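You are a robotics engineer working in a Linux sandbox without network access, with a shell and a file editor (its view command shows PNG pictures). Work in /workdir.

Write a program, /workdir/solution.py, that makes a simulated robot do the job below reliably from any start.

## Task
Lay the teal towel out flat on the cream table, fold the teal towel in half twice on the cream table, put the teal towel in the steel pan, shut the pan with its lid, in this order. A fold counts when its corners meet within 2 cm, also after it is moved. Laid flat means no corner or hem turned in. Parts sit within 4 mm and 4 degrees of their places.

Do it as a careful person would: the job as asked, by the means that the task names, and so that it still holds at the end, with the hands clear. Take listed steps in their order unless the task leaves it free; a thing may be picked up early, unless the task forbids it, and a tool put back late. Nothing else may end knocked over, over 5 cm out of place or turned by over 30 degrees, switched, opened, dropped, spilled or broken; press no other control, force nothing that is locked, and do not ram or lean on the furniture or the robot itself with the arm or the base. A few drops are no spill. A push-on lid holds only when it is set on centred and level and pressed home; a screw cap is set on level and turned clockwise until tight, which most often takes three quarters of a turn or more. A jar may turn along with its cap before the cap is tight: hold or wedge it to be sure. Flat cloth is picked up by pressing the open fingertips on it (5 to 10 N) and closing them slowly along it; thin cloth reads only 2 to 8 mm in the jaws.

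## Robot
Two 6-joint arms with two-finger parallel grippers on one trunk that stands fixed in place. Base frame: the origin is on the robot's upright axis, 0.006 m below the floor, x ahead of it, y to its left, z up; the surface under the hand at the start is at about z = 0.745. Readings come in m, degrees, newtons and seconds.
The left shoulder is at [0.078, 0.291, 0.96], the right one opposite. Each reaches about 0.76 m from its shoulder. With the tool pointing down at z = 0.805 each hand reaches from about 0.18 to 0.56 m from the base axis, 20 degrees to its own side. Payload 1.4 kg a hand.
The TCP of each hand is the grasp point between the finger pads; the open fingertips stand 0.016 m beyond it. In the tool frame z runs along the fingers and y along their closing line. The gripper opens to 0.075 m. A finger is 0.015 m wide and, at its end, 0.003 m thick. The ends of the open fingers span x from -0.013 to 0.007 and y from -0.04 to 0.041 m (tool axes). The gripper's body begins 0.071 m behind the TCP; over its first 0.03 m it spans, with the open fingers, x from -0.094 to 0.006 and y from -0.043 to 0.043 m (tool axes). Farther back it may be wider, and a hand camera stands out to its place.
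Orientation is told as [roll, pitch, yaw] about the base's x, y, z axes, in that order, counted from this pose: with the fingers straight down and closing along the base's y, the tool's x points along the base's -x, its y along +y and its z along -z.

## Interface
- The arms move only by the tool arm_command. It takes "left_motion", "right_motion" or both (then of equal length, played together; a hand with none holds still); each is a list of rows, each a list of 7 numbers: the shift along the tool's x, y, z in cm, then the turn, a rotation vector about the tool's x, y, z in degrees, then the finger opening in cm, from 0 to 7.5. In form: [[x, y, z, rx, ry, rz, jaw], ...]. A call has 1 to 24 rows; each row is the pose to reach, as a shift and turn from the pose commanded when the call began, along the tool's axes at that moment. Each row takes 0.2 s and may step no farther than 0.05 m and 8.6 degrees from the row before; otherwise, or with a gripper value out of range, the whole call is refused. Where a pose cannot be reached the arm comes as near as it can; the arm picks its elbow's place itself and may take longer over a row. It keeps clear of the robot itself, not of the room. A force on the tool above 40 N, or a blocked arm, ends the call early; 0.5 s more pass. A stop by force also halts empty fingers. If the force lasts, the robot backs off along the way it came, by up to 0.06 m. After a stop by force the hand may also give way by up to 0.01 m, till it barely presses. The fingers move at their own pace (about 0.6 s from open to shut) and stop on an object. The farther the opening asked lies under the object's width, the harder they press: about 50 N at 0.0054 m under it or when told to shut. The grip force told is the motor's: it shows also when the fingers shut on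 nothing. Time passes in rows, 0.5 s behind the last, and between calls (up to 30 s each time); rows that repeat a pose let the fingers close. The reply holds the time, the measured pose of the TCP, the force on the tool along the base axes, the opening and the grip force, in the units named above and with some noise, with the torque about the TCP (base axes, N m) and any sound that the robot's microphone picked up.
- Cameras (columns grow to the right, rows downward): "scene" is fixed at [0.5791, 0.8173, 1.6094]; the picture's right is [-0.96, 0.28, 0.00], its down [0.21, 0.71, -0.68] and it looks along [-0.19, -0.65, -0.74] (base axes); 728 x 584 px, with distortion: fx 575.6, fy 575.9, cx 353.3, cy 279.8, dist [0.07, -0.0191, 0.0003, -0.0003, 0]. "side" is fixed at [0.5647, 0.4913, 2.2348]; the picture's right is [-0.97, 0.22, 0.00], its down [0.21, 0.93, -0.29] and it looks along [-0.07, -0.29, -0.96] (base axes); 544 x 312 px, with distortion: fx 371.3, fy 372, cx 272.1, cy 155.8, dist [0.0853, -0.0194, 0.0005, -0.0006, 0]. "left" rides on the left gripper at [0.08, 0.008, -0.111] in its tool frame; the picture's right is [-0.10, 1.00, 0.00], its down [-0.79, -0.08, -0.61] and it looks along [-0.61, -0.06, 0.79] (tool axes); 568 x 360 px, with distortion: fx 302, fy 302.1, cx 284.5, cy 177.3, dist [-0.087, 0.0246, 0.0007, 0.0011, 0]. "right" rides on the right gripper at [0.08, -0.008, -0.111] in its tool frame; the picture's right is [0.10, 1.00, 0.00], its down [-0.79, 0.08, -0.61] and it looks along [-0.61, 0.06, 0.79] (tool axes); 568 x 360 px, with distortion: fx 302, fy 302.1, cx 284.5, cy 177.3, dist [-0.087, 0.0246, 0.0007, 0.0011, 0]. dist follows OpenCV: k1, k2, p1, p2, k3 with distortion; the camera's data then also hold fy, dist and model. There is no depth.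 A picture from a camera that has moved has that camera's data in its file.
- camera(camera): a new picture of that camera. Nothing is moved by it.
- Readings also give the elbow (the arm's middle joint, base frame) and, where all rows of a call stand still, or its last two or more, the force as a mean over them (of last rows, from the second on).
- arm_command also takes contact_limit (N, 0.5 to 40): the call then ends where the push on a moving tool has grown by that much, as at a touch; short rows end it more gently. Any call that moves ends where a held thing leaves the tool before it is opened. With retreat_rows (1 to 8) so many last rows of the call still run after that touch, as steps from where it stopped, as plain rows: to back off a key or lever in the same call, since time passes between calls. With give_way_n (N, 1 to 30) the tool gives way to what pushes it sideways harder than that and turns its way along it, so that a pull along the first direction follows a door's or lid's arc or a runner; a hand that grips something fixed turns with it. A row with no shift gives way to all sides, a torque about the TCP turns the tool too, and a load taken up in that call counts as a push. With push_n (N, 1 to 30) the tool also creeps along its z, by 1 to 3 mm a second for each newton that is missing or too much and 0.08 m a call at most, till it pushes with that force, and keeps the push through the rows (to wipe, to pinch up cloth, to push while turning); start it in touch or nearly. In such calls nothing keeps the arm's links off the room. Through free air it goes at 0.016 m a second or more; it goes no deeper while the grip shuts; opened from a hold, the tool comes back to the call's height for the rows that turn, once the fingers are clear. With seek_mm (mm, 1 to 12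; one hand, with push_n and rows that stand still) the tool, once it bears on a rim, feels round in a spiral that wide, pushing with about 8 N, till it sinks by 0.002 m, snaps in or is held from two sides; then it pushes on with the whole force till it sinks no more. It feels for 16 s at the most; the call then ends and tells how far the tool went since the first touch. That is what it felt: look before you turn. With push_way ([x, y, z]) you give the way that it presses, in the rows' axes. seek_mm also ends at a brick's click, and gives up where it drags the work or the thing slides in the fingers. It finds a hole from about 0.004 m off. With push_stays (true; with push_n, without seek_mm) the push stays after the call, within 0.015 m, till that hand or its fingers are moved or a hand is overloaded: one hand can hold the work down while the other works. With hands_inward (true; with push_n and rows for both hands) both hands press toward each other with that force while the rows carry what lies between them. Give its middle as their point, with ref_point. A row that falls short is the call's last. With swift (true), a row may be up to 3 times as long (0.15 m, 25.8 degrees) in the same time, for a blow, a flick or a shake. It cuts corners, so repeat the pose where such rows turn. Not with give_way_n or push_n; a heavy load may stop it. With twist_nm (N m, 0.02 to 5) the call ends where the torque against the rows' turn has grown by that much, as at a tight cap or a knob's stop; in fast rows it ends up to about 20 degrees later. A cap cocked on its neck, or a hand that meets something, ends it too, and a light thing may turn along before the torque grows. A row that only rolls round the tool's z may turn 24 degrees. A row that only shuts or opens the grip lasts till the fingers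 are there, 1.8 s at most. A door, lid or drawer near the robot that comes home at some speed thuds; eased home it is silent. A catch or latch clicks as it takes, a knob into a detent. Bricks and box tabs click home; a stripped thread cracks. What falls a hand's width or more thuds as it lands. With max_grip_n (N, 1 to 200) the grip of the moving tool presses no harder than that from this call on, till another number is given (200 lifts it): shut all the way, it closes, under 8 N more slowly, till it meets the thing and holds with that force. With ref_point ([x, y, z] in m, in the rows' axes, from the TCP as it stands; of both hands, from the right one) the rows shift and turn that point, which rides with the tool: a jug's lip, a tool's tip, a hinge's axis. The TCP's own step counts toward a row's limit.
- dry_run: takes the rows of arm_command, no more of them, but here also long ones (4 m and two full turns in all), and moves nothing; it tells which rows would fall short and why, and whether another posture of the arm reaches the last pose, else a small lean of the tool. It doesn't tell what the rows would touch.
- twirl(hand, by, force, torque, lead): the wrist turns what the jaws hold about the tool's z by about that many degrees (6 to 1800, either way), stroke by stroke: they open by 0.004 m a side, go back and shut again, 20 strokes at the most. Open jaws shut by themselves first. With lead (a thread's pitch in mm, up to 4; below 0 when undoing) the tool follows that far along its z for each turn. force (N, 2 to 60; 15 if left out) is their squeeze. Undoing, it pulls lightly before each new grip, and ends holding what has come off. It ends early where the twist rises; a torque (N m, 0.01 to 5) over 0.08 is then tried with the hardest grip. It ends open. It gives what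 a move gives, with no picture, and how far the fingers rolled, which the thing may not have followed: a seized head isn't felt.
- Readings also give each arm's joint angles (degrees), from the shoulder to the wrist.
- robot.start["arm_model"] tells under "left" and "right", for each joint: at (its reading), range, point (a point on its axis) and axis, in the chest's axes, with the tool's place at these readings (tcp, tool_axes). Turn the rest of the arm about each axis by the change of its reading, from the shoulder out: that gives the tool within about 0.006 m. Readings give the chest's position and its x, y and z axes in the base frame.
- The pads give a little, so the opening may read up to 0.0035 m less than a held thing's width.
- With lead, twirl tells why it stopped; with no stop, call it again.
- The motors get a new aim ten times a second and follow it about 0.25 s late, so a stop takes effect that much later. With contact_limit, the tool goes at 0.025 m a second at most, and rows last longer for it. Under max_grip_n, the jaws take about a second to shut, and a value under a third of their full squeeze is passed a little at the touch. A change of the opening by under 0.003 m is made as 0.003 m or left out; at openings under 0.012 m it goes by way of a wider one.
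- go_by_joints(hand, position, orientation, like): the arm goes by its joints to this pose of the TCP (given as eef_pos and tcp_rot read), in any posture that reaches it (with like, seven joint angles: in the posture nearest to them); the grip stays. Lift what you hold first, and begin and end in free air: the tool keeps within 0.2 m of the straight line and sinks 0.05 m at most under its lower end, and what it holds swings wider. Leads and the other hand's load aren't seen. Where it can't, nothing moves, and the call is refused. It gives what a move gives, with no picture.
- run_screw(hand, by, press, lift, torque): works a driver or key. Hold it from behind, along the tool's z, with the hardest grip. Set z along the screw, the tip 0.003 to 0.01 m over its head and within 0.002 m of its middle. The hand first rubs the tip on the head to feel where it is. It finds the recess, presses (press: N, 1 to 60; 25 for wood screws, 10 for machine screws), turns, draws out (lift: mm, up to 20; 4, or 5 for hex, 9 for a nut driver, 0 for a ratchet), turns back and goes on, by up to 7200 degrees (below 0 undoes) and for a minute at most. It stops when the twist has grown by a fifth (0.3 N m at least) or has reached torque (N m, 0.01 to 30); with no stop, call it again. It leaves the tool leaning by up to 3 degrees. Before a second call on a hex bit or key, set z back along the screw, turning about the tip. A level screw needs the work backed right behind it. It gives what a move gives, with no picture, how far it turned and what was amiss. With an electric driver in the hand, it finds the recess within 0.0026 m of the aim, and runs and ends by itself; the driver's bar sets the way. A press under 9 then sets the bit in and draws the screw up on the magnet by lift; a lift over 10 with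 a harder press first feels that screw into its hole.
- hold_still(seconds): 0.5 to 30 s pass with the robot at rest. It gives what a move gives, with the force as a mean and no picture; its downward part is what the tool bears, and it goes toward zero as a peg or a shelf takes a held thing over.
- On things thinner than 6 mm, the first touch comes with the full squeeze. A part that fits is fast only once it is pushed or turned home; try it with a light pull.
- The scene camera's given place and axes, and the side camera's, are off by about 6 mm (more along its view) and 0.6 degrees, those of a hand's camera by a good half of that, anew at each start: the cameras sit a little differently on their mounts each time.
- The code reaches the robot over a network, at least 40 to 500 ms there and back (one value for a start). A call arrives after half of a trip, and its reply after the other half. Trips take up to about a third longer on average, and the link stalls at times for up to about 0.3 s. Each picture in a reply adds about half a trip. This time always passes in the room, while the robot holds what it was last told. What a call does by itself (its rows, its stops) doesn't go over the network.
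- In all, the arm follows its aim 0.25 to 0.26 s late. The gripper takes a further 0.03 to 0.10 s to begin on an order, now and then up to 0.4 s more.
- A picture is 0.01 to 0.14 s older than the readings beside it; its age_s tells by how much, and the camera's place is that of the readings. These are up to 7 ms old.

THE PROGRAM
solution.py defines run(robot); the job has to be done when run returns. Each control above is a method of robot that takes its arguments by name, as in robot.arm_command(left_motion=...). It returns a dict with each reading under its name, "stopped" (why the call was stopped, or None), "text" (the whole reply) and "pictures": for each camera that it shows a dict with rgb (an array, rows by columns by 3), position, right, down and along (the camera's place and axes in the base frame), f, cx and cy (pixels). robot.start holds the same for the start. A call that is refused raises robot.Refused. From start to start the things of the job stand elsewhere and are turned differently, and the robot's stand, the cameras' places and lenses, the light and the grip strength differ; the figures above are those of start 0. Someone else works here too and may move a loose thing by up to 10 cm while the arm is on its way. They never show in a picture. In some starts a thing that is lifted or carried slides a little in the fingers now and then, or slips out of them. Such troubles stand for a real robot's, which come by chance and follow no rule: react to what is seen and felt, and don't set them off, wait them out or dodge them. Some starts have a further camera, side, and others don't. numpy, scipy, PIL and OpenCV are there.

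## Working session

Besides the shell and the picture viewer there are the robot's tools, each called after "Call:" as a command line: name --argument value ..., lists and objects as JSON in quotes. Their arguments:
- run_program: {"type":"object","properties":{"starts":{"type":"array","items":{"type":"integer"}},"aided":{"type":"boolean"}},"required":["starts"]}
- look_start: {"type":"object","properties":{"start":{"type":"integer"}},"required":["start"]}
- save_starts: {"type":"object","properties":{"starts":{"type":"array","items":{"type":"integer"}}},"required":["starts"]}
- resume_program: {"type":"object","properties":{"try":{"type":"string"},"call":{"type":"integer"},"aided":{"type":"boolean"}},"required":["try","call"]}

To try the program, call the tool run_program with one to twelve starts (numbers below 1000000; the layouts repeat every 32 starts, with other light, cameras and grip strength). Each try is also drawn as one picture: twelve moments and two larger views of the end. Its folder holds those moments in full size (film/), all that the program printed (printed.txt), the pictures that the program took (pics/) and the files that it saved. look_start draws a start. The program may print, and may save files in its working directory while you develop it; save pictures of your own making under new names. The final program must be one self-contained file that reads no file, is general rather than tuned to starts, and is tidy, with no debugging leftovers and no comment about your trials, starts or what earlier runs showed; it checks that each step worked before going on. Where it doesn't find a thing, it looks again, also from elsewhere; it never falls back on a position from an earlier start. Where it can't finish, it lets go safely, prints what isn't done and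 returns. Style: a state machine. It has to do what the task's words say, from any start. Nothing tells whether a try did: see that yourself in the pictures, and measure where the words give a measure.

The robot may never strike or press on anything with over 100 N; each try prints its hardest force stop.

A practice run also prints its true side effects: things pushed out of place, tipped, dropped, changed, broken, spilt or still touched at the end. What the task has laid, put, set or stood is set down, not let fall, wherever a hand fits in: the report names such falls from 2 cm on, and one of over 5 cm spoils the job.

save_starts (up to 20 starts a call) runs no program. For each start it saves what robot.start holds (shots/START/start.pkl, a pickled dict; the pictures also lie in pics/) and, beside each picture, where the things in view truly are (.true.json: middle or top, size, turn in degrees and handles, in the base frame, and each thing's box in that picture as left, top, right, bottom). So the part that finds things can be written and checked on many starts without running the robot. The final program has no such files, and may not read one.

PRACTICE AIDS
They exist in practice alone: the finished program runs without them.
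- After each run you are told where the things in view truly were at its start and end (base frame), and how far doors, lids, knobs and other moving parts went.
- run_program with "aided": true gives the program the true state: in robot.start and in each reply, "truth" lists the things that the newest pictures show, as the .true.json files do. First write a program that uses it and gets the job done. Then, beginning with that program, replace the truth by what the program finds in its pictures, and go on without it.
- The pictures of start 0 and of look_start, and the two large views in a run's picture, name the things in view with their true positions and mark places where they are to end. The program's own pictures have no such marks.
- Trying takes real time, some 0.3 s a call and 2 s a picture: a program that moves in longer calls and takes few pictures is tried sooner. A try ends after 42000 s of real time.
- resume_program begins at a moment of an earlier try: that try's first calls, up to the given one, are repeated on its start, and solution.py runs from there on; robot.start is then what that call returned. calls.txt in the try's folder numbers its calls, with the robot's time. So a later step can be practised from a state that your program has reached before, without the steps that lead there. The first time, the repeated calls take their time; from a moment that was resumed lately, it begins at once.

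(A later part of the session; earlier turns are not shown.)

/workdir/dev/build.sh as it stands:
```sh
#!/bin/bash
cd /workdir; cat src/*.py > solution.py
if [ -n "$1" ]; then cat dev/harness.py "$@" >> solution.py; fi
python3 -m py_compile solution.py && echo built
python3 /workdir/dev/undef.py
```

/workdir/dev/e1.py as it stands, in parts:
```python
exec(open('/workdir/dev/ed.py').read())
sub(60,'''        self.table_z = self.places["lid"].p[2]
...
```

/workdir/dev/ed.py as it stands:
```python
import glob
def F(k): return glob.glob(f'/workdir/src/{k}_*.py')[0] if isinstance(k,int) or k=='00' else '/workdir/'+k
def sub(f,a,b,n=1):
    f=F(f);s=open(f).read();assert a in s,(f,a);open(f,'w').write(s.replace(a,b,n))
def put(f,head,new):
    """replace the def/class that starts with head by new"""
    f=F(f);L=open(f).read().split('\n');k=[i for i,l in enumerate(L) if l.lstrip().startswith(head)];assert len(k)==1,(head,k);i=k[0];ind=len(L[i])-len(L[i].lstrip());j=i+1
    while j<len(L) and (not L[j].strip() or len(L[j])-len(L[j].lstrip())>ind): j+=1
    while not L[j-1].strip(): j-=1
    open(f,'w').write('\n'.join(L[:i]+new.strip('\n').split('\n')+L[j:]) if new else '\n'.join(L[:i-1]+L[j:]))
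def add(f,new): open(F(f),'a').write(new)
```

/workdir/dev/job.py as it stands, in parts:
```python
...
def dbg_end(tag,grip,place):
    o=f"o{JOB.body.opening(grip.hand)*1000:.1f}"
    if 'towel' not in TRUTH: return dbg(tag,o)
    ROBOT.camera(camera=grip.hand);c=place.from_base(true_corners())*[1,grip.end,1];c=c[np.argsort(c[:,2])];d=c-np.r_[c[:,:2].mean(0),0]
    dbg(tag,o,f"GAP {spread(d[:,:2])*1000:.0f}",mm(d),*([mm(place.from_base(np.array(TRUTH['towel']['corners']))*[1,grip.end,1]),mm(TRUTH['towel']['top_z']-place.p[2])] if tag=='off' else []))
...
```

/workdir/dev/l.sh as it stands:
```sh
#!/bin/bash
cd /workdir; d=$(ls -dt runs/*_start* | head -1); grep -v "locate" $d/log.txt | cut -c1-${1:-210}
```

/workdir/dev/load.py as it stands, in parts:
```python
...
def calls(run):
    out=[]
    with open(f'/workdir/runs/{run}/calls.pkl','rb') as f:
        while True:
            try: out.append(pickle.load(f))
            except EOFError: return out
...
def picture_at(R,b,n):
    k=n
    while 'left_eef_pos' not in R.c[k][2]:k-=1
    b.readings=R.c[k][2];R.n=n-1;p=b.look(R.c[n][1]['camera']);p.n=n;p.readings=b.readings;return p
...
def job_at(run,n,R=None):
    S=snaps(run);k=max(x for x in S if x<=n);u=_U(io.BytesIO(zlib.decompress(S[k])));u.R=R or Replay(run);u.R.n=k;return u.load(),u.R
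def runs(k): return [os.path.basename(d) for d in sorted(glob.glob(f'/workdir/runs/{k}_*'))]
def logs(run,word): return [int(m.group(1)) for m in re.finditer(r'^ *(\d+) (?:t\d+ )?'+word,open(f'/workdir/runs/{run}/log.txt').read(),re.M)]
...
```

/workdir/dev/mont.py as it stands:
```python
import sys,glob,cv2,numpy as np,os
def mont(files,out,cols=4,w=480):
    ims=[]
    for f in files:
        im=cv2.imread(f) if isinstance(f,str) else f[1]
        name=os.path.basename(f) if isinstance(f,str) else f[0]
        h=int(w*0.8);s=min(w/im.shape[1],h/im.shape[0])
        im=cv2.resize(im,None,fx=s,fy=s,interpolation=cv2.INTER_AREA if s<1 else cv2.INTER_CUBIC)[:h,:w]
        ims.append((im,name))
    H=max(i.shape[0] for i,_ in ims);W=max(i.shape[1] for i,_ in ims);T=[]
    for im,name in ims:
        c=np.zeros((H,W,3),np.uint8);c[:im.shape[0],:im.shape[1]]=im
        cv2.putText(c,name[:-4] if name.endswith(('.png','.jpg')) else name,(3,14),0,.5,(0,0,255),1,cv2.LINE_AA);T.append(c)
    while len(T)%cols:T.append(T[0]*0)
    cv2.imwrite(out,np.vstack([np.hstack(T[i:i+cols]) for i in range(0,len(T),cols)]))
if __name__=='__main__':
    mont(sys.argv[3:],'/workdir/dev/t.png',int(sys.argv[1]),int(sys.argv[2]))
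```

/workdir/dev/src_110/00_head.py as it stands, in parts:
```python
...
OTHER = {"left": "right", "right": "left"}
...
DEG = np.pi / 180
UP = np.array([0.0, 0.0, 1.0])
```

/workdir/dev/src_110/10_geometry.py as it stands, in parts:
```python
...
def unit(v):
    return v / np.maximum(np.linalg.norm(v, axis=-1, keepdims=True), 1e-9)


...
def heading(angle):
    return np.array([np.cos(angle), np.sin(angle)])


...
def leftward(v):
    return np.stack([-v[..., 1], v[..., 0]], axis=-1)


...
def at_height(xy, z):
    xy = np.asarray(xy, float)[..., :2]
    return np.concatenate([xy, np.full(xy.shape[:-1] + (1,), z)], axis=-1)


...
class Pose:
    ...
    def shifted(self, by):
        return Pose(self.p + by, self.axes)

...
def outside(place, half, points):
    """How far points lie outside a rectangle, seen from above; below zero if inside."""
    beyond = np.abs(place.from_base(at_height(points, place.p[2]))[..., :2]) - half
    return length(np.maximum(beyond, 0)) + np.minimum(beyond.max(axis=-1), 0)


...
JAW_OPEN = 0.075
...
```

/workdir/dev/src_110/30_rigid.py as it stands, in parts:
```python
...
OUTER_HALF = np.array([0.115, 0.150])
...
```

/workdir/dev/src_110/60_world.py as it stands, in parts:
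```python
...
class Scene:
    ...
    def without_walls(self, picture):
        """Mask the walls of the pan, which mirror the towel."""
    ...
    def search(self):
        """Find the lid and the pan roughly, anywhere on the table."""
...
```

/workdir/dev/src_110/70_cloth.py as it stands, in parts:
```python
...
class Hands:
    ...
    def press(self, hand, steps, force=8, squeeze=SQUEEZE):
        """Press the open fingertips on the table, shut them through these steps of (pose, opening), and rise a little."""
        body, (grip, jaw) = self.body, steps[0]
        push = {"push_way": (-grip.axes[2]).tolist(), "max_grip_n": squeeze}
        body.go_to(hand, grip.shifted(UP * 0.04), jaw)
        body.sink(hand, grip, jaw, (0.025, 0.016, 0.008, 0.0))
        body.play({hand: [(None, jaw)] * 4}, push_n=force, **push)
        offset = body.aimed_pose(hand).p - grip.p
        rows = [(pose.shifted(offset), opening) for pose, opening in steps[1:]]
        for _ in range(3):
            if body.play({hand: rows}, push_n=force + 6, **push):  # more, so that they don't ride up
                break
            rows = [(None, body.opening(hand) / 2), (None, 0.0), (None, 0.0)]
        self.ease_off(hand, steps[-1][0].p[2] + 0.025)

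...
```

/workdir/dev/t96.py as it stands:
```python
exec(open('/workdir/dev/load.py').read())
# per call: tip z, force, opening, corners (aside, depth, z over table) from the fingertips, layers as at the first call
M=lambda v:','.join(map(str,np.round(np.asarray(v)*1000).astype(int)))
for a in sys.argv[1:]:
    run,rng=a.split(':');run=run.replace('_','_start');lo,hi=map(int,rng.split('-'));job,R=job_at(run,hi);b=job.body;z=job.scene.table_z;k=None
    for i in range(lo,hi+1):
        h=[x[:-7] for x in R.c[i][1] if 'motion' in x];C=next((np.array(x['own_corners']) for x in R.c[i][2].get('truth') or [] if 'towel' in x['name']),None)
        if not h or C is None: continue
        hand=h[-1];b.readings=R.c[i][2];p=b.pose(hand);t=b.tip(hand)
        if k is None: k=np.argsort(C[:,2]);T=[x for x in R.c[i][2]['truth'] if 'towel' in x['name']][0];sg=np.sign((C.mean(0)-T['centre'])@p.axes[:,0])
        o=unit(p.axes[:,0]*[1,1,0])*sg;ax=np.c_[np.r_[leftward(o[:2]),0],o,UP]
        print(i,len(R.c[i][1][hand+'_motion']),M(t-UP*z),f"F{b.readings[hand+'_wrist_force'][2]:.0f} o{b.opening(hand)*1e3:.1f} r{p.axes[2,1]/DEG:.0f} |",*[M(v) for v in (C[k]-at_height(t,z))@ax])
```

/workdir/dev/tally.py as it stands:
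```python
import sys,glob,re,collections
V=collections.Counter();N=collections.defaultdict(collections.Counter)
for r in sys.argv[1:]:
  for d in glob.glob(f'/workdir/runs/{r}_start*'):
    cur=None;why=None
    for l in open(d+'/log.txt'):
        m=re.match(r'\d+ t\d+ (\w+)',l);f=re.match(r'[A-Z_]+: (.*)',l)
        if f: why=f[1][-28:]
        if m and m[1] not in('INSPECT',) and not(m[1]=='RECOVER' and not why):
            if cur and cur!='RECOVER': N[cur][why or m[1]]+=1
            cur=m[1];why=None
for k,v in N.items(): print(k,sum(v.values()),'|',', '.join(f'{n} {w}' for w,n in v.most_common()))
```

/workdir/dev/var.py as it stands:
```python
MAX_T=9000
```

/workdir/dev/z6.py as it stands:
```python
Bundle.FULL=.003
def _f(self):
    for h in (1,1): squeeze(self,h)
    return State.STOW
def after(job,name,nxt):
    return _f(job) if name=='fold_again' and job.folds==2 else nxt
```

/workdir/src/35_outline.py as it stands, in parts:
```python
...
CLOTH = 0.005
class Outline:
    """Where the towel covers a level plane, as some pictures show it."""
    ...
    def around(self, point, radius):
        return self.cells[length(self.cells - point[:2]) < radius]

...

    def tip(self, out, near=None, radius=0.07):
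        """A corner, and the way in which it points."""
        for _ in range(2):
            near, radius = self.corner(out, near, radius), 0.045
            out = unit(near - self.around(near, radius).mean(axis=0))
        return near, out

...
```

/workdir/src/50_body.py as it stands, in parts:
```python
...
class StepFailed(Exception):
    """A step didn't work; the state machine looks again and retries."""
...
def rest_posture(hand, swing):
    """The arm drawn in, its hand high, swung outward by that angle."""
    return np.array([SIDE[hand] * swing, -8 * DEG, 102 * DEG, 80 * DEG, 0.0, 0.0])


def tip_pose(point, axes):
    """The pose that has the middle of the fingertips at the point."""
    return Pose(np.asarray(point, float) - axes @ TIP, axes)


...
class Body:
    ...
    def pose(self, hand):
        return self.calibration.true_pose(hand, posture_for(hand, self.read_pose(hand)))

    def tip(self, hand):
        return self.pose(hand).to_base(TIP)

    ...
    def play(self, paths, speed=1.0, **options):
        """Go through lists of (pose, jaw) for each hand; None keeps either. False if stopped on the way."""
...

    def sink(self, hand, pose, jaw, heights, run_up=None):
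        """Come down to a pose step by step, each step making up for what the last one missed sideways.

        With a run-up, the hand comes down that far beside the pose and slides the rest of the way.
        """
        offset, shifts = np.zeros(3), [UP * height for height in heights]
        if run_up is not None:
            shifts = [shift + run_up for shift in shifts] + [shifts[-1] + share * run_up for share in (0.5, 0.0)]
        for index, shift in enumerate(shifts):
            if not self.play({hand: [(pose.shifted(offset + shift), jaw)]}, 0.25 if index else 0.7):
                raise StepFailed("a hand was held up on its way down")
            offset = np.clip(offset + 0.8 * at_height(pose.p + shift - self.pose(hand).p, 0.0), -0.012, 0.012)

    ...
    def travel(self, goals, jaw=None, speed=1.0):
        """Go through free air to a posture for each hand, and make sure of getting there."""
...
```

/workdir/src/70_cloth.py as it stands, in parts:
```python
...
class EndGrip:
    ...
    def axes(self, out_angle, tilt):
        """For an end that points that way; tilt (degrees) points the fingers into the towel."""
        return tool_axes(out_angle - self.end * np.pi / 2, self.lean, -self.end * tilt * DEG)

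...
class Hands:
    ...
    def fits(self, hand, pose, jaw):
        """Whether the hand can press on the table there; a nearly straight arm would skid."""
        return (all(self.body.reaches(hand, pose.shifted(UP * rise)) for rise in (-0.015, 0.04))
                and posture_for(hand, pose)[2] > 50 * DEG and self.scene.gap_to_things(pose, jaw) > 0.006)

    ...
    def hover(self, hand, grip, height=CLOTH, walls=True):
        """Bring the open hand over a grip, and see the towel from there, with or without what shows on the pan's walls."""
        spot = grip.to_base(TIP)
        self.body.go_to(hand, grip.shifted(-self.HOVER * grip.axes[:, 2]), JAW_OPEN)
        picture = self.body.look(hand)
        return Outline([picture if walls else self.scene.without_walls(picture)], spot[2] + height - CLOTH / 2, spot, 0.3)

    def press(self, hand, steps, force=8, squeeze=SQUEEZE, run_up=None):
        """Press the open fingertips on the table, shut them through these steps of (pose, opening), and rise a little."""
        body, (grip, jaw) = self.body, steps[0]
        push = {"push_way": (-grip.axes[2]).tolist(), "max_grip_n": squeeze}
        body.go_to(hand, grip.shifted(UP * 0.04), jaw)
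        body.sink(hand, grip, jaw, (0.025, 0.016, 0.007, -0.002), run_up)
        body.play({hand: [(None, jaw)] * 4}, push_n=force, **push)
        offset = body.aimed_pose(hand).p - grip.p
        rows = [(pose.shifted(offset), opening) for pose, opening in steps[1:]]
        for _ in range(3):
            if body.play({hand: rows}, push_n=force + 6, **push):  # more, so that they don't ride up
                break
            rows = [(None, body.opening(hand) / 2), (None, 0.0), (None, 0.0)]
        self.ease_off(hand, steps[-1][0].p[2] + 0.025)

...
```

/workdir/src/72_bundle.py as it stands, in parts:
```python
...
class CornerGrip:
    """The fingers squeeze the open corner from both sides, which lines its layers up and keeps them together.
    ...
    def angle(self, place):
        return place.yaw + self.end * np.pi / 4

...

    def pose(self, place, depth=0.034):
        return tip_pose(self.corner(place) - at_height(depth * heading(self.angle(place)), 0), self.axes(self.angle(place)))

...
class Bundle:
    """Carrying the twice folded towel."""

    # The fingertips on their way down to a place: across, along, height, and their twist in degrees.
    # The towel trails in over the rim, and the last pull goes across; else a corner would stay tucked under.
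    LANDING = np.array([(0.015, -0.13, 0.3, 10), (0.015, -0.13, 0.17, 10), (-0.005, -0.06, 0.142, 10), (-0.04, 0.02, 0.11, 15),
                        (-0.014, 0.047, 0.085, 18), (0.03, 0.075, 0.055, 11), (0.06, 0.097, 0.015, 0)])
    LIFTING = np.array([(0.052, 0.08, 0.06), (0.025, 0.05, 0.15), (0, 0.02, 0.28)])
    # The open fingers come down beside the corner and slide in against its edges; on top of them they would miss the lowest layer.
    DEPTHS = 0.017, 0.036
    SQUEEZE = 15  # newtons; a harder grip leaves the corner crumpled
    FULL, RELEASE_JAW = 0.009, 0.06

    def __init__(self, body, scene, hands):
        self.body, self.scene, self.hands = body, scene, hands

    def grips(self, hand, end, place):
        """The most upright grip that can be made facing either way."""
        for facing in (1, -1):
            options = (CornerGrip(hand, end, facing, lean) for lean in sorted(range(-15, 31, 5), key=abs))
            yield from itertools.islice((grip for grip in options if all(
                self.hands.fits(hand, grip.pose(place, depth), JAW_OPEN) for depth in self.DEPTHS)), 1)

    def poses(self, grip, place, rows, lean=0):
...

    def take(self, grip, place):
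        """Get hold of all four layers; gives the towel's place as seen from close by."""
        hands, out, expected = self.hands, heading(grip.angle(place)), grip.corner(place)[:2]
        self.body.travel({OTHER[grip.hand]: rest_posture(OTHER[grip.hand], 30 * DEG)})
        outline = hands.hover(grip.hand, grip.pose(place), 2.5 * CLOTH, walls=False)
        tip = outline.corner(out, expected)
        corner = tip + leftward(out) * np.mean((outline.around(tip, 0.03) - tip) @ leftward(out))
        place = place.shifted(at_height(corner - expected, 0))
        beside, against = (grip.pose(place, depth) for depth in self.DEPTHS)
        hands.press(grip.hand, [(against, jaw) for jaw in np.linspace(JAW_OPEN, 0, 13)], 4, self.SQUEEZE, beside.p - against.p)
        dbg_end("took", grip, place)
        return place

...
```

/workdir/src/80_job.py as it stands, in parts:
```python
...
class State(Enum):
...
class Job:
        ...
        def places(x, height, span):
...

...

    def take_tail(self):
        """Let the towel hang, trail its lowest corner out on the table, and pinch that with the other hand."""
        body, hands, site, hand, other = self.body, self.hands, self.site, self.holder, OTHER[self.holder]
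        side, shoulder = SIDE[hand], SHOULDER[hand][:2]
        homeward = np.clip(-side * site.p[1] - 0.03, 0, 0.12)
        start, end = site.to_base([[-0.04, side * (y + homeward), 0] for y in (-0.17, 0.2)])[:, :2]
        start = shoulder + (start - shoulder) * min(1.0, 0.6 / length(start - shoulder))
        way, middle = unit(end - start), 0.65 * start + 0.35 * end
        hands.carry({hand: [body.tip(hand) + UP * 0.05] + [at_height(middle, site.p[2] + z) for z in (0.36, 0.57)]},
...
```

```bash
cd /workdir && cut -c1-260 dev/y2.py | head -20; grep -h "~" runs/086_*/log.txt | sed 's/, /,/g' | cut -c1-200 | head -14; grep -n -i "diag" dev/src_082/{70,80}*.py | cut -c1-160; grep -n -A16 "^class EndGrip" dev/src_082/70_cloth.py | cut -c1-170
```

```text
def _stow(self):
    begin(self,'left');tr('start');o=-out;corner=self.shape.corners[1,e];diag=unit(o+acr);J=JAW_OPEN
    for k,d in enumerate((.033,.033,.036,.036,.03)):
        g=H.grip_pose(hand,corner-d*diag,bearing(diag),0);corner=H.hover(hand,g,.012).corner(diag,corner)
        g=H.grip_pose(hand,corner-d*diag,bearing(diag),0);H.press(hand,[g]*13,J,4);tr('took',hand)
        if b.opening(hand)<.003: break
        p=b.tip(hand)[:2];w=unit(.19*o+.12*acr);P=lambda s,h:at_height(p+w*s,z+h)
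        H.carry({hand:[P(-.01,.06),P(-.05,.15),P(-.15,.25),P(-.22,.3)]},.4);b.wait(.5);tr(' hang','scene' if k<2 else None)
        H.carry({hand:[P(-.24,.24),P(-.19,.19),P(-.08,.1),P(-.02,.04),P(0,.012)]},.4);tr(' laid',hand if k<2 else None)
        H.put_down({hand:0*diag},.01,J);tr(' off')
    b.look(hand)
    return State.INSPECT
Job.stow=_stow
~3 start o74.9 lat -2 3 0 -2 | long -3 -2 10 -5 | z 4 9 14 26 | G 15
dev/src_082/80_job.py:36:    LEAST_HANG, DIAGONAL_HANG = 0.27, 0.445
dev/src_082/80_job.py:233:        if self.hang > self.DIAGONAL_HANG or self.tails > 1:
dev/src_082/80_job.py:268:        """Lay the towel down along its diagonal, and move one hand to the corner of the half that lies on top."""
dev/src_082/80_job.py:414:        The towel hangs from near its corner, so it is drawn down along its diagonal.
11:class EndGrip:
12-    """A grip across an end (1 the left one, -1 the right one) of a folded towel, near its open corner."""
13-    hand: str
14-    end: int
15-    layers: int
16-    lean: float
17-    attempt: int = 0
18-
19-    TILT = 28
20-
21-    @property
22-    def from_corner(self):
23-        return 0.048 if self.layers == 2 else 0.027
24-
25-    @property
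26-    def sweep(self):
27-        """How far inward of the edge the outer finger ends; no attempt is like the one before."""
```

```bash
cd /workdir && cat > dev/t97.py <<'E'
exec(open('/workdir/dev/load.py').read())
# seen overlap of each finger with the stack, against the height at which the fingers came to stand
O=[]
for k in sys.argv[1:]:
 for run in runs(k):
    R=None
    for n in logs(run,'took o'):
        job,R=job_at(run,n,R);b=job.body;z=job.scene.table_z
        hand='left' if R.c[n-1][2]['left_opening']<.03 else 'right'
        P=[i for i in range(n-9,n) if 'push_n' in R.c[i][1]][0];m=max(i for i in range(P) if R.c[i][0]=='camera')
        pic=job.scene.without_walls(picture_at(R,b,m));b.readings=R.c[P][2];p=b.pose(hand);t=b.tip(hand)
        if outside(job.scene.places['pan'],OUTER_HALF,t[:2])<0 or abs(p.axes[2,0])>.06: continue
        o=Outline([pic],z+.01,t,.3);out=unit(p.axes[:2,0]);out*=np.sign((t[:2]-o.cells.mean(0))@out);c=(o.cells-t[:2])@np.c_[leftward(out),out];c=c[abs(c[:,1]+.004)<.01]
        e=[np.percentile(s*c[:,0]+c[:,1],99)+.0075-.0375 for s in (1,-1)]
        O.append((max(e),f"{e[0]*1e3:.0f},{e[1]*1e3:.0f}{'<>'[int(out@p.axes[:2,0]<0)]}z{(t[2]-z)*1e3:.0f}"))
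print(' '.join(x[1] for x in sorted(O)))
E
python dev/t97.py 098 099 110 111
```

```text
-12,-14>z-1 -12,-11<z1 -13,-10>z-1 -11,-10<z0 -11,-10>z1 -9,-12>z1 -9,-13>z1 -10,-8<z-0 -8,-10>z-1 -13,-8<z-1 -7,-10>z-1 -7,-7>z-0 -7,-8>z-1 -9,-5<z-0 -5,-10>z-0 -2,-4>z0 -2,-2>z-0 -0,-6>z-0 1,1>z8 -1,3>z6 3,0<z5 3,-1>z8 4,-2>z5 4,3>z7 7,5>z1 3,7>z6 1,7<z6 8,5>z5 -1,8<z8 9,5>z8 1,9>z8 -10,9>z5 10,6>z8 9,10>z5 3,11<z8 11,11>z4 13,-1>z7 -6,21>z7 30,-5>z9
```

```bash
cd /workdir
python - <<'E'
exec(open('dev/ed.py').read())
put(50,'def sink','''
    def sink(self, hand, pose, jaw, heights):
        """Come down to a pose step by step, each step making up for what the last one missed sideways."""
        offset = np.zeros(3)
        for index, height in enumerate(heights):
            if not self.play({hand: [(pose.shifted(offset + UP * height), jaw)]}, 0.25 if index else 0.7):
                raise StepFailed("a hand was held up on its way down")
            offset = np.clip(offset + 0.8 * at_height(pose.p - self.pose(hand).p, 0.0), -0.012, 0.012)
''')
sub(70,", run_up=None):","):")
sub(70,"(0.025, 0.016, 0.007, -0.002), run_up)","(0.025, 0.016, 0.008, 0.0))")
put(72,'def pose(self, place, depth','''
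    def pose(self, place, depth=0.028):
        """The open fingertips stand just beside the towel; on its edges they would miss the lowest layer."""
        return tip_pose(self.corner(place) - at_height(depth * heading(self.angle(place)), 0), self.axes(self.angle(place)))
''')
put(72,'def grips','''
    def grips(self, hand, end, place):
        """The most upright grip that can be made facing either way."""
        for facing in (1, -1):
            options = (CornerGrip(hand, end, facing, lean) for lean in sorted(range(-15, 31, 5), key=abs))
            yield from itertools.islice((grip for grip in options if self.hands.fits(hand, grip.pose(place), JAW_OPEN)), 1)
''')
sub(72,'''    # The open fingers come down beside the corner and slide in against its edges; on top of them they would miss the lowest layer.
    DEPTHS = 0.017, 0.036
''','')
put(72,'def take','''
    def take(self, grip, place):
        """Get hold of all four layers; gives the towel's place as seen from close by."""
        hands, out, expected = self.hands, heading(grip.angle(place)), grip.corner(place)[:2]
        self.body.travel({OTHER[grip.hand]: rest_posture(OTHER[grip.hand], 30 * DEG)})
        corner = hands.hover(grip.hand, grip.pose(place), 2.5 * CLOTH, walls=False).square_corner(out, expected)
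        place = place.shifted(at_height(corner - expected, 0))
        hands.press(grip.hand, [(grip.pose(place), jaw) for jaw in np.linspace(JAW_OPEN, 0, 13)], 4, self.SQUEEZE)
        dbg_end("took", grip, place)
        return place
''')
sub(35,'''    def tip(self, out''','''    def square_corner(self, out, near):
        """The point of a right angle that just holds both edges, a few centimetres from the corner."""
        tip = self.corner(out, near)
        band = self.around(tip, 0.08) - tip
        band = band[np.abs(band @ out + 0.03) < 0.01]
        return tip + sum(normal * np.percentile(band @ normal, 99) / 2 for normal in (out + leftward(out), out - leftward(out)))

    def tip(self, out''')
E
dev/build.sh dev/var.py dev/snap.py dev/job.py dev/z_lib.py dev/z6.py
```

```text
built
undefined set() set() unused {'scoop', 'VARIANT', 'bite', 'trial'}
```

Call:
resume_program --try "099_start34" --call 285 --aided true

```text
start 34: the program ran to its end; ended at 613 s after 67 calls; force stops 0; side effects: none; picture: runs/112_start34/film.png
truly, at the start (base frame, m): teal towel middle [0.397, 0.07, 0.76], its own corners [[0.495, 0.107, 0.743], [0.384, -0.011, 0.741], [0.442, 0.024, 0.789], [0.316, 0.199, 0.741]], 26% lying open; cream table top [0.478, 0.038, 0.738], turned -87.0 degrees; steel pan top [0.319, -0.289, 0.742], turned -176.0 degrees; steel pan middle [0.319, -0.289, 0.768], turned -176.0 degrees; clear pan lid middle [0.394, 0.478, 0.758], turned 11.0 degrees
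truly, at the end (base frame, m): teal towel middle [0.388, 0.255, 0.754], its own corners [[0.458, 0.153, 0.761], [0.462, 0.15, 0.746], [0.474, 0.16, 0.741], [0.464, 0.167, 0.772]], 24% lying open; cream table top [0.478, 0.038, 0.738], turned -87.0 degrees; steel pan top [0.319, -0.289, 0.742], turned -176.0 degrees; steel pan middle [0.319, -0.289, 0.768], turned -176.0 degrees; clear pan lid middle [0.344, 0.524, 0.758], turned 94.0 degrees
```

```bash
cd /workdir; dev/l.sh | sed 's/, /,/g; s/  */ /g' | cut -c1-260 | tail -n +6; python dev/t97.py 112; python dev/t96.py 112_34:36-47
```

```text
 24 fold2 left 0 -40 [456,162] shift [-6,-3] open 0.0037
 25 held2 o3.7 [[48,1,7],[40,4,12]]
 41 took o9.7 GAP 16 [[7,3,23],[1,5,39],[-5,1,45],[-4,-8,50]]
~47 l G18 -4,3,1 1,3,6 -8,-2,14 10,-4,19 | o9.7 G16 3,25,2 -2,22,18 -4,15,24 3,8,29 o9.0 | G15 4,4,1 -2,4,11 -8,-2,21 6,-6,30
 61 took o11.2 GAP 16 [[7,3,32],[1,2,48],[-5,3,51],[-4,-8,62]]
~67 l G15 4,4,1 -2,4,11 -8,-2,21 6,-6,30 | o11.2 G16 4,27,10 1,22,26 -4,18,29 4,11,40 o9.5 | G17 8,5,1 -7,3,6 -8,-2,21 6,-7,32
67 stop at stow
real 230 cpu 2
-4,-2>z4 -1,-2>z2
36 1 450,180,5 F2 o75.0 r1 | -11,23,1 -6,23,7 -16,18,14 3,16,20
37 4 450,180,4 F3 o75.0 r1 | -11,23,1 -6,23,7 -16,18,14 3,16,20
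38 12 444,173,2 F12 o11.8 r-1 | 3,25,9 -1,22,22 -6,15,28 2,8,33
39 3 442,175,9 F-3 o10.0 r-1 | 2,25,12 -3,21,28 -5,15,33 2,9,39
40 1 441,175,20 F-4 o9.7 r-1 | 3,25,23 -2,22,39 -4,15,45 3,8,50
42 24 391,350,268 F1 o9.5 r6 | -3,25,275 -9,21,290 -11,13,294 -6,4,304
43 24 408,209,66 F1 o9.2 r0 | 3,25,70 -2,22,86 -3,14,92 1,4,103
44 5 451,180,16 F1 o9.0 r0 | 5,24,15 -2,20,36 -3,14,42 1,5,52
45 8 456,180,2 F2 o60.5 r1 | -2,22,1 -7,20,13 -15,15,21 -2,11,29
46 4 453,180,94 F-1 o60.5 r0 | -1,24,1 -7,23,11 -13,17,21 1,13,30
```

```bash
cd /workdir && grep -h " off o" runs/09[3-9]_*/log.txt runs/110_*/log.txt | python -c "
import sys,re
print(' | '.join(m[1]+': '+','.join(str(v[2]) for v in eval(m[2])) for l in sys.stdin if (m:=re.search(r'GAP (\d+) (\[\[.*?\]\])',l)) and int(m[1])<26))"; grep -h "shape.*GAP" runs/110_*/log.txt | python -c "
import sys,re
print(' | '.join(m[1]+': '+','.join(str(v[2]) for v in eval(m[2])) for l in list(sys.stdin)[::3] if (m:=re.search(r'GAP (\d+) (\[\[.*?\]\])',l)) and int(m[1])<26))"; python - <<'E'
exec(open('/workdir/dev/load.py').read())
C=calls('112_start34');print([x for x in C[28][2]['truth'] if 'towel' in x['name']])
E
```

```text
20: 4,15,26,26 | 17: 4,9,16,25 | 12: 2,3,14,22 | 8: 6,9,21,25 | 17: 1,14,25,28 | 15: 3,9,16,25 | 14: 1,8,15,21 | 14: 5,12,19,27 | 12: 2,28,34,38 | 11: 0,6,11,20 | 17: 3,6,13,22 | 17: 5,11,19,25 | 18: 1,7,10,19 | 18: 1,7,10,20 | 14: 1,7,10,23 | 20: 2,7,18,19 | 14: 2,8,20,35 | 18: 6,11,13,25 | 23: 2,6,11,19 | 13: 3,9,19,23 | 17: 12,30,32,44 | 17: 16,31,33,44 | 19: 5,11,16,22 | 19: 5,9,15,21 | 18: 5,9,16,21 | 19: 2,7,15,27 | 16: 2,6,25,28 | 21: 2,8,14,18 | 16: 2,8,16,21 | 17: 2,8,14,20 | 14: 2,9,16,21 | 16: 2,7,13,19 | 14: 2,10,13,21 | 16: 6,26,38,44 | 12: 6,12,32,37
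19: 1,10,12,18 | 14: 5,26,52,55 | 14: 1,7,10,23 | 18: 6,11,13,25 | 23: 2,6,11,19 | 13: 3,9,19,23 | 19: 5,11,16,22 | 18: 5,9,16,21 | 19: 2,7,15,27 | 22: 2,8,14,19 | 17: 2,8,14,20 | 14: 2,9,16,21 | 14: 2,10,13,21 | 12: 6,12,32,37
[{'name': 'teal towel', 'centre': [0.394, 0.268, 0.75], 'corners': [[0.316, 0.152, 0.75], [0.462, 0.16, 0.746], [0.465, 0.378, 0.743], [0.318, 0.373, 0.746]], 'top_z': 0.774, 'own_corners': [[0.452, 0.157, 0.754], [0.462, 0.16, 0.746], [0.459, 0.156, 0.741], [0.463, 0.171, 0.759]], 'lies_open': 0.26}]
```

```bash
cd /workdir && python dev/tally.py 110 2>&1 | cut -c1-400 | head -30; grep -B5 "^LAY_OUT:" runs/110_*/log.txt | grep -v shape | cut -c15-150; grep -A9 "FOLD_AGAIN" runs/110_start55/log.txt | head -9 | cut -c1-150;  grep -A9 "^723.*FOLD_AGAIN" runs/110_start63/log.txt | cut -c1-150
```

```text
CALIBRATE 12 | 12 CLEAR_SITE
CLEAR_SITE 29 | 16 GRAB, 11 CLEAR_SITE, 1 n arm was held up on its way, 1 ingers missed the lid's knob
GRAB 24 | 24 TAKE_TAIL
TAKE_TAIL 60 | 36 STRETCH, 24 TAKE_TAIL
STRETCH 36 | 23 TAKE_FLAP, 12 HAND_OVER, 1 g slipped out of the fingers
TAKE_FLAP 23 | 23 LAY_OUT
LAY_OUT 31 | 15 FOLD_ONCE, 10 SMOOTH, 3 g slipped out of the fingers, 2 TAKE_HEM, 1 hands don't hold a long side
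FOLD_ONCE 18 | 18 FOLD_AGAIN
FOLD_AGAIN 19 | 14 CHECK_FOLD, 3 UNFOLD, 1 uch or too little of the end, 1 GRAB
CHECK_FOLD 33 | 19 STOW, 11 TIDY, 3 GRAB
STOW 19 | 11 CHECK_PAN, 8 DRAG_NEAR
DRAG_NEAR 8 | 8 CHECK_FOLD
TIDY 23 | 11 CHECK_FOLD, 10 CHECK_PAN, 2 GRAB
HAND_OVER 12 | 12 TAKE_TAIL
SMOOTH 10 | 5 TAKE_HEM, 5 FOLD_ONCE
TAKE_HEM 7 | 5 LAY_OUT, 1  hand didn't reach its place, 1 n arm was held up on its way
UNFOLD 3 | 3 LAY_OUT
CHECK_PAN 15 | 13 TIDY, 2 GRAB
39/log.txt-532 t930 UNFOLD 
39/log.txt-     556 held ('l', 1, 36) ('r', 3, 42)
39/log.txt-556 t963 LAY_OUT [3.6, 4.6]
39/log.txt-   STOP 557 row 19 (left hand): the held thing left the tool
39/log.txt-   FAILED at 557 guide:1452 < carry:1435 < lay_out:2315
39/log.txt:LAY_OUT: something slipped out of the fingers

55/log.txt-     561 held ('l', 2, 41) ('r', 3, 39)
55/log.txt-561 t1042 LAY_OUT [4.3, 3.4]
55/log.txt-     568 span 0.3921
55/log.txt-   STOP 569 row 14 (right hand): the held thing left the tool
55/log.txt-   FAILED at 569 guide:1452 < carry:1435 < lay_out:2321
55/log.txt:LAY_OUT: something slipped out of the fingers

58/log.txt-     185 contrast [0.0352, 0.0288]
58/log.txt-     200 held ('l', 3, 39) ('r', 2, 57)
58/log.txt-200 t322 LAY_OUT [3.6, 1.5]
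58/log.txt-     203 span 0.3207
58/log.txt-   FAILED at 203 lay_out:2319
58/log.txt:LAY_OUT: the hands don't hold a long side

60/log.txt-     543 contrast [0.0202, 0.428]
60/log.txt-     558 held ('l', 2, 50) ('r', 3, 42)
60/log.txt-558 t885 LAY_OUT [4.4, 3.7]
60/log.txt-   STOP 559 row 8 (right hand): the held thing left the tool
60/log.txt-   FAILED at 559 guide:1452 < carry:1435 < lay_out:2315
60/log.txt:LAY_OUT: something slipped out of the fingers
236 t448 FOLD_AGAIN 
     242 pair 11 0 [[4, -5], [2, -2]]
   STOP 253 row 4 (left hand): the force on the tool passed its limit at 40 N (the readings are from 
     256 took 2 0.004
     256 held2 o4.0 [[40, -17, -5], [43, -4, 10]]
     259 fold2 left 0 -30 [456, 113] depth 12 aside 38 open 0.004
     266 pair 15 12 [[-1, 11], [10, -8]]
     269 held2 o2.9 [[136, -116, -100], [46, 8, -2]]
271 t511 INSPECT 
723 t1280 FOLD_AGAIN 
     730 pair 1 7 [[0, -5], [2, -1]]
     743 took 2 0.0042
     743 held2 o4.2 [[34, 0, 3], [37, 9, 13]]
     746 fold2 left 0 -30 [453, 125] depth 13 aside 37 open 0.0042
     753 pair 8 7 [[-1, 7], [3, 4]]
     755 held2 o2.7 [[62, -136, -70], [41, 8, 7]]
757 t1338 INSPECT 
     761 shape [406, 205] yaw -1 area 0.034 size [163, 249] w [136, 141] l [231, 232] ang [110, 122, 83, 107] rag 19 | open 0.27 [[468, 93, 2], [492, 
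761 t1346 CHECK_FOLD 
```

```bash
cd /workdir && cat > dev/var.py <<'E'
MAX_T=1250
def after(job,name,nxt):
    global MAX_T
    if name=='fold_once' and ROBOT.t<1200: MAX_T=max(MAX_T,ROBOT.t+400)
    if nxt is State.FETCH_LID and not job.stowed: MAX_T=max(MAX_T,ROBOT.t+200)
    if nxt is State.GRAB and ROBOT.t>950: MAX_T=0
    return nxt
E
dev/build.sh dev/var.py dev/job.py
```

```text
built
undefined set() set() unused {'VARIANT'}
```

Call:
run_program --starts '[65,66,67,68,69,70,71,72,74,75,76,77]' --aided true

```text
start 65: the program ran to its end; ended at 960 s after 543 calls; force stops 0; side effects: none; picture: runs/113_start65/film.png
truly, at the start (base frame, m): teal towel middle [0.452, -0.083, 0.763], its own corners [[0.547, -0.028, 0.747], [0.445, -0.145, 0.745], [0.479, -0.104, 0.804], [0.347, 0.021, 0.745]], 28% lying open; cream table top [0.56, -0.094, 0.742], turned -96.0 degrees; steel pan top [0.523, -0.416, 0.746], turned -156.0 degrees; steel pan middle [0.523, -0.416, 0.772], turned -156.0 degrees; clear pan lid middle [0.599, 0.283, 0.762], turned 53.0 degrees
truly, at the end (base frame, m): teal towel middle [0.52, -0.404, 0.758], its own corners [[0.415, -0.331, 0.77], [0.406, -0.338, 0.754], [0.41, -0.339, 0.749], [0.421, -0.345, 0.777]], 26% lying open; cream table top [0.56, -0.094, 0.742], turned -96.0 degrees; steel pan top [0.523, -0.416, 0.746], turned -156.0 degrees; steel pan middle [0.523, -0.416, 0.772], turned -156.0 degrees; clear pan lid middle [0.443, 0.432, 0.762], turned 83.0 degrees

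start 66: the program ran to its end; ended at 1203 s after 631 calls; force stops 0; side effects: none; picture: runs/113_start66/film.png
truly, at the start (base frame, m): teal towel middle [0.499, 0.026, 0.769], its own corners [[0.598, 0.062, 0.751], [0.487, -0.056, 0.75], [0.545, -0.021, 0.798], [0.418, 0.154, 0.75]], 26% lying open; cream table top [0.58, -0.006, 0.747], turned -87.0 degrees; steel pan top [0.422, -0.334, 0.751], turned -176.0 degrees; steel pan middle [0.422, -0.334, 0.777], turned -176.0 degrees; clear pan lid middle [0.496, 0.434, 0.767], turned 11.0 degrees
truly, at the end (base frame, m): teal towel middle [0.423, -0.346, 0.762], its own corners [[0.498, -0.453, 0.754], [0.491, -0.439, 0.775], [0.491, -0.455, 0.772], [0.498, -0.454, 0.76]], 26% lying open; cream table top [0.58, -0.006, 0.747], turned -87.0 degrees; steel pan top [0.422, -0.334, 0.751], turned -176.0 degrees; steel pan middle [0.422, -0.334, 0.777], turned -176.0 degrees; clear pan lid middle [0.428, 0.513, 0.767], turned 93.0 degrees

start 67: the program ran to its end; ended at 1236 s after 757 calls; force stops 1, the hardest at 40 N; side effects: none; picture: runs/113_start67/film.png
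truly, at the start (base frame, m): teal towel middle [0.302, 0.071, 0.765], its own corners [[0.372, 0.149, 0.745], [0.316, -0.012, 0.744], [0.381, 0.042, 0.757], [0.17, 0.146, 0.744]], 24% lying open; cream table top [0.473, 0.071, 0.741], turned -84.0 degrees; steel pan top [0.463, -0.233, 0.745], turned -96.0 degrees; steel pan middle [0.463, -0.233, 0.771], turned -96.0 degrees; clear pan lid middle [0.3, 0.407, 0.761], turned 34.0 degrees
truly, at the end (base frame, m): teal towel middle [0.404, 0.253, 0.753], its own corners [[0.474, 0.137, 0.75], [0.477, 0.157, 0.754], [0.474, 0.166, 0.763], [0.469, 0.136, 0.744]], 27% lying open; cream table top [0.473, 0.071, 0.741], turned -84.0 degrees; steel pan top [0.463, -0.233, 0.745], turned -96.0 degrees; steel pan middle [0.463, -0.233, 0.771], turned -96.0 degrees; clear pan lid middle [0.235, 0.557, 0.761], turned 94.0 degrees

start 68: the program ran to its end; ended at 1024 s after 523 calls; force stops 0; side effects: none; picture: runs/113_start68/film.png
truly, at the start (base frame, m): teal towel middle [0.469, 0.015, 0.753], its own corners [[0.56, 0.077, 0.738], [0.478, -0.063, 0.734], [0.489, -0.004, 0.804], [0.361, 0.116, 0.735]], 28% lying open; cream table top [0.522, 0.02, 0.732], turned -92.0 degrees; steel pan top [0.421, -0.308, 0.736], turned 27.0 degrees; steel pan middle [0.421, -0.308, 0.762], turned 27.0 degrees; clear pan lid middle [0.384, 0.387, 0.752], turned -109.0 degrees
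truly, at the end (base frame, m): teal towel middle [0.408, 0.254, 0.744], its own corners [[0.462, 0.114, 0.735], [0.506, 0.319, 0.735], [0.461, 0.135, 0.747], [0.471, 0.12, 0.739]], 30% lying open; cream table top [0.522, 0.02, 0.732], turned -92.0 degrees; steel pan top [0.421, -0.308, 0.736], turned 27.0 degrees; steel pan middle [0.421, -0.308, 0.762], turned 27.0 degrees; clear pan lid middle [0.358, 0.529, 0.752], turned -95.0 degrees

start 69: the program ran to its end; ended at 1103 s after 604 calls; force stops 0; side effects: none; picture: runs/113_start69/film.png
truly, at the start (base frame, m): teal towel middle [0.39, -0.049, 0.768], its own corners [[0.485, 0.003, 0.751], [0.389, -0.13, 0.749], [0.431, -0.076, 0.804], [0.293, 0.061, 0.749]], 26% lying open; cream table top [0.492, -0.074, 0.746], turned -100.0 degrees; steel pan top [0.372, -0.375, 0.75], turned -84.0 degrees; steel pan middle [0.372, -0.375, 0.776], turned -84.0 degrees; clear pan lid middle [0.555, 0.262, 0.766], turned 105.0 degrees
truly, at the end (base frame, m): teal towel middle [0.429, 0.035, 0.766], its own corners [[0.422, -0.124, 0.749], [0.42, 0.17, 0.749], [0.447, 0.189, 0.749], [0.463, -0.094, 0.748]], 26% lying open; cream table top [0.492, -0.074, 0.746], turned -100.0 degrees; steel pan top [0.372, -0.375, 0.75], turned -84.0 degrees; steel pan middle [0.372, -0.375, 0.776], turned -84.0 degrees; clear pan lid middle [0.402, 0.437, 0.766], turned 83.0 degrees

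start 70: the program ran to its end; ended at 1264 s after 691 calls; force stops 0; side effects: none; picture: runs/113_start70/film.png
truly, at the start (base frame, m): teal towel middle [0.452, 0.002, 0.758], its own corners [[0.545, 0.065, 0.742], [0.479, -0.074, 0.748], [0.476, -0.018, 0.8], [0.341, 0.095, 0.739]], 26% lying open; cream table top [0.543, 0.015, 0.736], turned -87.0 degrees; steel pan top [0.47, -0.426, 0.74], turned 12.0 degrees; steel pan middle [0.47, -0.426, 0.766], turned 12.0 degrees; clear pan lid middle [0.508, 0.463, 0.756], turned -61.0 degrees
truly, at the end (base frame, m): teal towel middle [0.41, 0.238, 0.749], its own corners [[0.461, 0.096, 0.739], [0.502, 0.338, 0.739], [0.462, 0.117, 0.752], [0.468, 0.103, 0.745]], 31% lying open; cream table top [0.543, 0.015, 0.736], turned -87.0 degrees; steel pan top [0.47, -0.426, 0.74], turned 12.0 degrees; steel pan middle [0.47, -0.426, 0.766], turned 12.0 degrees; clear pan lid middle [0.431, 0.512, 0.756], turned -83.0 degrees

start 71: the program ran to its end; ended at 1317 s after 733 calls; force stops 1, the hardest at 40 N; side effects: none; picture: runs/113_start71/film.png
truly, at the start (base frame, m): teal towel middle [0.386, -0.153, 0.771], its own corners [[0.486, -0.11, 0.756], [0.371, -0.227, 0.753], [0.387, -0.162, 0.814], [0.295, -0.033, 0.753]], 29% lying open; cream table top [0.479, -0.13, 0.75], turned -104.0 degrees; steel pan top [0.417, -0.47, 0.754], turned 159.0 degrees; steel pan middle [0.417, -0.47, 0.78], turned 159.0 degrees; clear pan lid middle [0.438, 0.25, 0.77], turned 63.0 degrees
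truly, at the end (base frame, m): teal towel middle [0.4, 0.104, 0.763], its own corners [[0.457, -0.009, 0.753], [0.464, 0.01, 0.783], [0.458, -0.006, 0.785], [0.464, -0.008, 0.765]], 26% lying open; cream table top [0.479, -0.13, 0.75], turned -104.0 degrees; steel pan top [0.417, -0.47, 0.754], turned 159.0 degrees; steel pan middle [0.417, -0.47, 0.78], turned 159.0 degrees; clear pan lid middle [0.418, 0.406, 0.77], turned 77.0 degrees

start 72: the program ran to its end; ended at 978 s after 603 calls; force stops 0; side effects: none; picture: runs/113_start72/film.png
truly, at the start (base frame, m): teal towel middle [0.359, 0.004, 0.754], its own corners [[0.449, 0.057, 0.735], [0.354, -0.08, 0.734], [0.424, -0.041, 0.757], [0.253, 0.111, 0.734]], 25% lying open; cream table top [0.524, 0.01, 0.731], turned -84.0 degrees; steel pan top [0.532, -0.296, 0.735], turned 1.0 degrees; steel pan middle [0.532, -0.296, 0.761], turned 1.0 degrees; clear pan lid middle [0.536, 0.353, 0.751], turned 111.0 degrees
truly, at the end (base frame, m): teal towel middle [0.425, 0.111, 0.751], its own corners [[0.413, 0.286, 0.748], [0.371, 0.013, 0.74], [0.536, 0.075, 0.737], [0.457, 0.201, 0.734]], 30% lying open; cream table top [0.524, 0.01, 0.731], turned -84.0 degrees; steel pan top [0.532, -0.296, 0.735], turned 1.0 degrees; steel pan middle [0.532, -0.296, 0.761], turned 1.0 degrees; clear pan lid middle [0.442, 0.544, 0.751], turned 104.0 degrees

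start 74: the program ran to its end; ended at 1304 s after 689 calls; force stops 0; side effects: none; picture: runs/113_start74/film.png
truly, at the start (base frame, m): teal towel middle [0.45, -0.056, 0.761], its own corners [[0.546, -0.01, 0.742], [0.435, -0.139, 0.741], [0.512, -0.107, 0.762], [0.357, 0.064, 0.741]], 25% lying open; cream table top [0.555, -0.038, 0.738], turned -96.0 degrees; steel pan top [0.393, -0.463, 0.742], turned -48.0 degrees; steel pan middle [0.393, -0.463, 0.768], turned -48.0 degrees; clear pan lid middle [0.586, 0.321, 0.758], turned -63.0 degrees
truly, at the end (base frame, m): teal towel middle [0.394, 0.024, 0.744], its own corners [[0.456, 0.244, 0.747], [0.457, -0.2, 0.745], [0.463, -0.195, 0.741], [0.456, 0.248, 0.741]], 52% lying open; cream table top [0.555, -0.038, 0.738], turned -96.0 degrees; steel pan top [0.393, -0.463, 0.742], turned -48.0 degrees; steel pan middle [0.393, -0.463, 0.768], turned -48.0 degrees; clear pan lid middle [0.444, 0.484, 0.758], turned -92.0 degrees

start 75: the program ran to its end; ended at 1172 s after 694 calls; force stops 1, the hardest at 40 N; side effects: none; picture: runs/113_start75/film.png
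truly, at the start (base frame, m): teal towel middle [0.391, -0.135, 0.768], its own corners [[0.479, -0.072, 0.753], [0.402, -0.22, 0.749], [0.45, -0.175, 0.79], [0.278, -0.04, 0.749]], 26% lying open; cream table top [0.468, -0.143, 0.746], turned -99.0 degrees; steel pan top [0.409, -0.467, 0.75], turned 40.0 degrees; steel pan middle [0.409, -0.467, 0.776], turned 40.0 degrees; clear pan lid middle [0.476, 0.196, 0.766], turned -138.0 degrees
truly, at the end (base frame, m): teal towel middle [0.408, -0.461, 0.765], its own corners [[0.287, -0.42, 0.793], [0.292, -0.419, 0.759], [0.291, -0.418, 0.753], [0.296, -0.428, 0.794]], 25% lying open; cream table top [0.468, -0.143, 0.746], turned -99.0 degrees; steel pan top [0.409, -0.467, 0.75], turned 40.0 degrees; steel pan middle [0.409, -0.467, 0.776], turned 40.0 degrees; clear pan lid middle [0.373, 0.423, 0.766], turned -108.0 degrees

start 76: the program ran to its end; ended at 1266 s after 711 calls; force stops 0; side effects: none; picture: runs/113_start76/film.png
truly, at the start (base frame, m): teal towel middle [0.359, 0.009, 0.753], its own corners [[0.448, 0.074, 0.738], [0.373, -0.072, 0.735], [0.388, -0.008, 0.798], [0.244, 0.102, 0.735]], 28% lying open; cream table top [0.509, 0.016, 0.732], turned -89.0 degrees; steel pan top [0.5, -0.321, 0.736], turned -63.0 degrees; steel pan middle [0.5, -0.321, 0.762], turned -63.0 degrees; clear pan lid middle [0.411, 0.368, 0.752], turned 151.0 degrees
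truly, at the end (base frame, m): teal towel middle [0.5, -0.318, 0.75], its own corners [[0.444, -0.429, 0.768], [0.436, -0.424, 0.746], [0.424, -0.418, 0.739], [0.441, -0.421, 0.773]], 25% lying open; cream table top [0.509, 0.016, 0.732], turned -89.0 degrees; steel pan top [0.5, -0.321, 0.736], turned -63.0 degrees; steel pan middle [0.5, -0.321, 0.762], turned -63.0 degrees; clear pan lid middle [0.385, 0.526, 0.752], turned 91.0 degrees

start 77: the program ran to its end; ended at 1137 s after 665 calls; force stops 0; side effects: none; picture: runs/113_start77/film.png
truly, at the start (base frame, m): teal towel middle [0.403, -0.096, 0.767], its own corners [[0.509, -0.074, 0.75], [0.396, -0.17, 0.755], [0.444, -0.146, 0.793], [0.339, 0.039, 0.747]], 26% lying open; cream table top [0.46, -0.186, 0.744], turned -103.0 degrees; steel pan top [0.393, -0.519, 0.748], turned 102.0 degrees; steel pan middle [0.393, -0.519, 0.774], turned 102.0 degrees; clear pan lid middle [0.473, 0.18, 0.764], turned -21.0 degrees
truly, at the end (base frame, m): teal towel middle [0.451, -0.102, 0.756], its own corners [[0.442, 0.11, 0.747], [0.344, -0.249, 0.756], [0.438, -0.251, 0.753], [0.41, 0.048, 0.751]], 42% lying open; cream table top [0.46, -0.186, 0.744], turned -103.0 degrees; steel pan top [0.395, -0.518, 0.748], turned 103.0 degrees; steel pan middle [0.395, -0.518, 0.774], turned 103.0 degrees; clear pan lid middle [0.4, 0.344, 0.764], turned -96.0 degrees
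```

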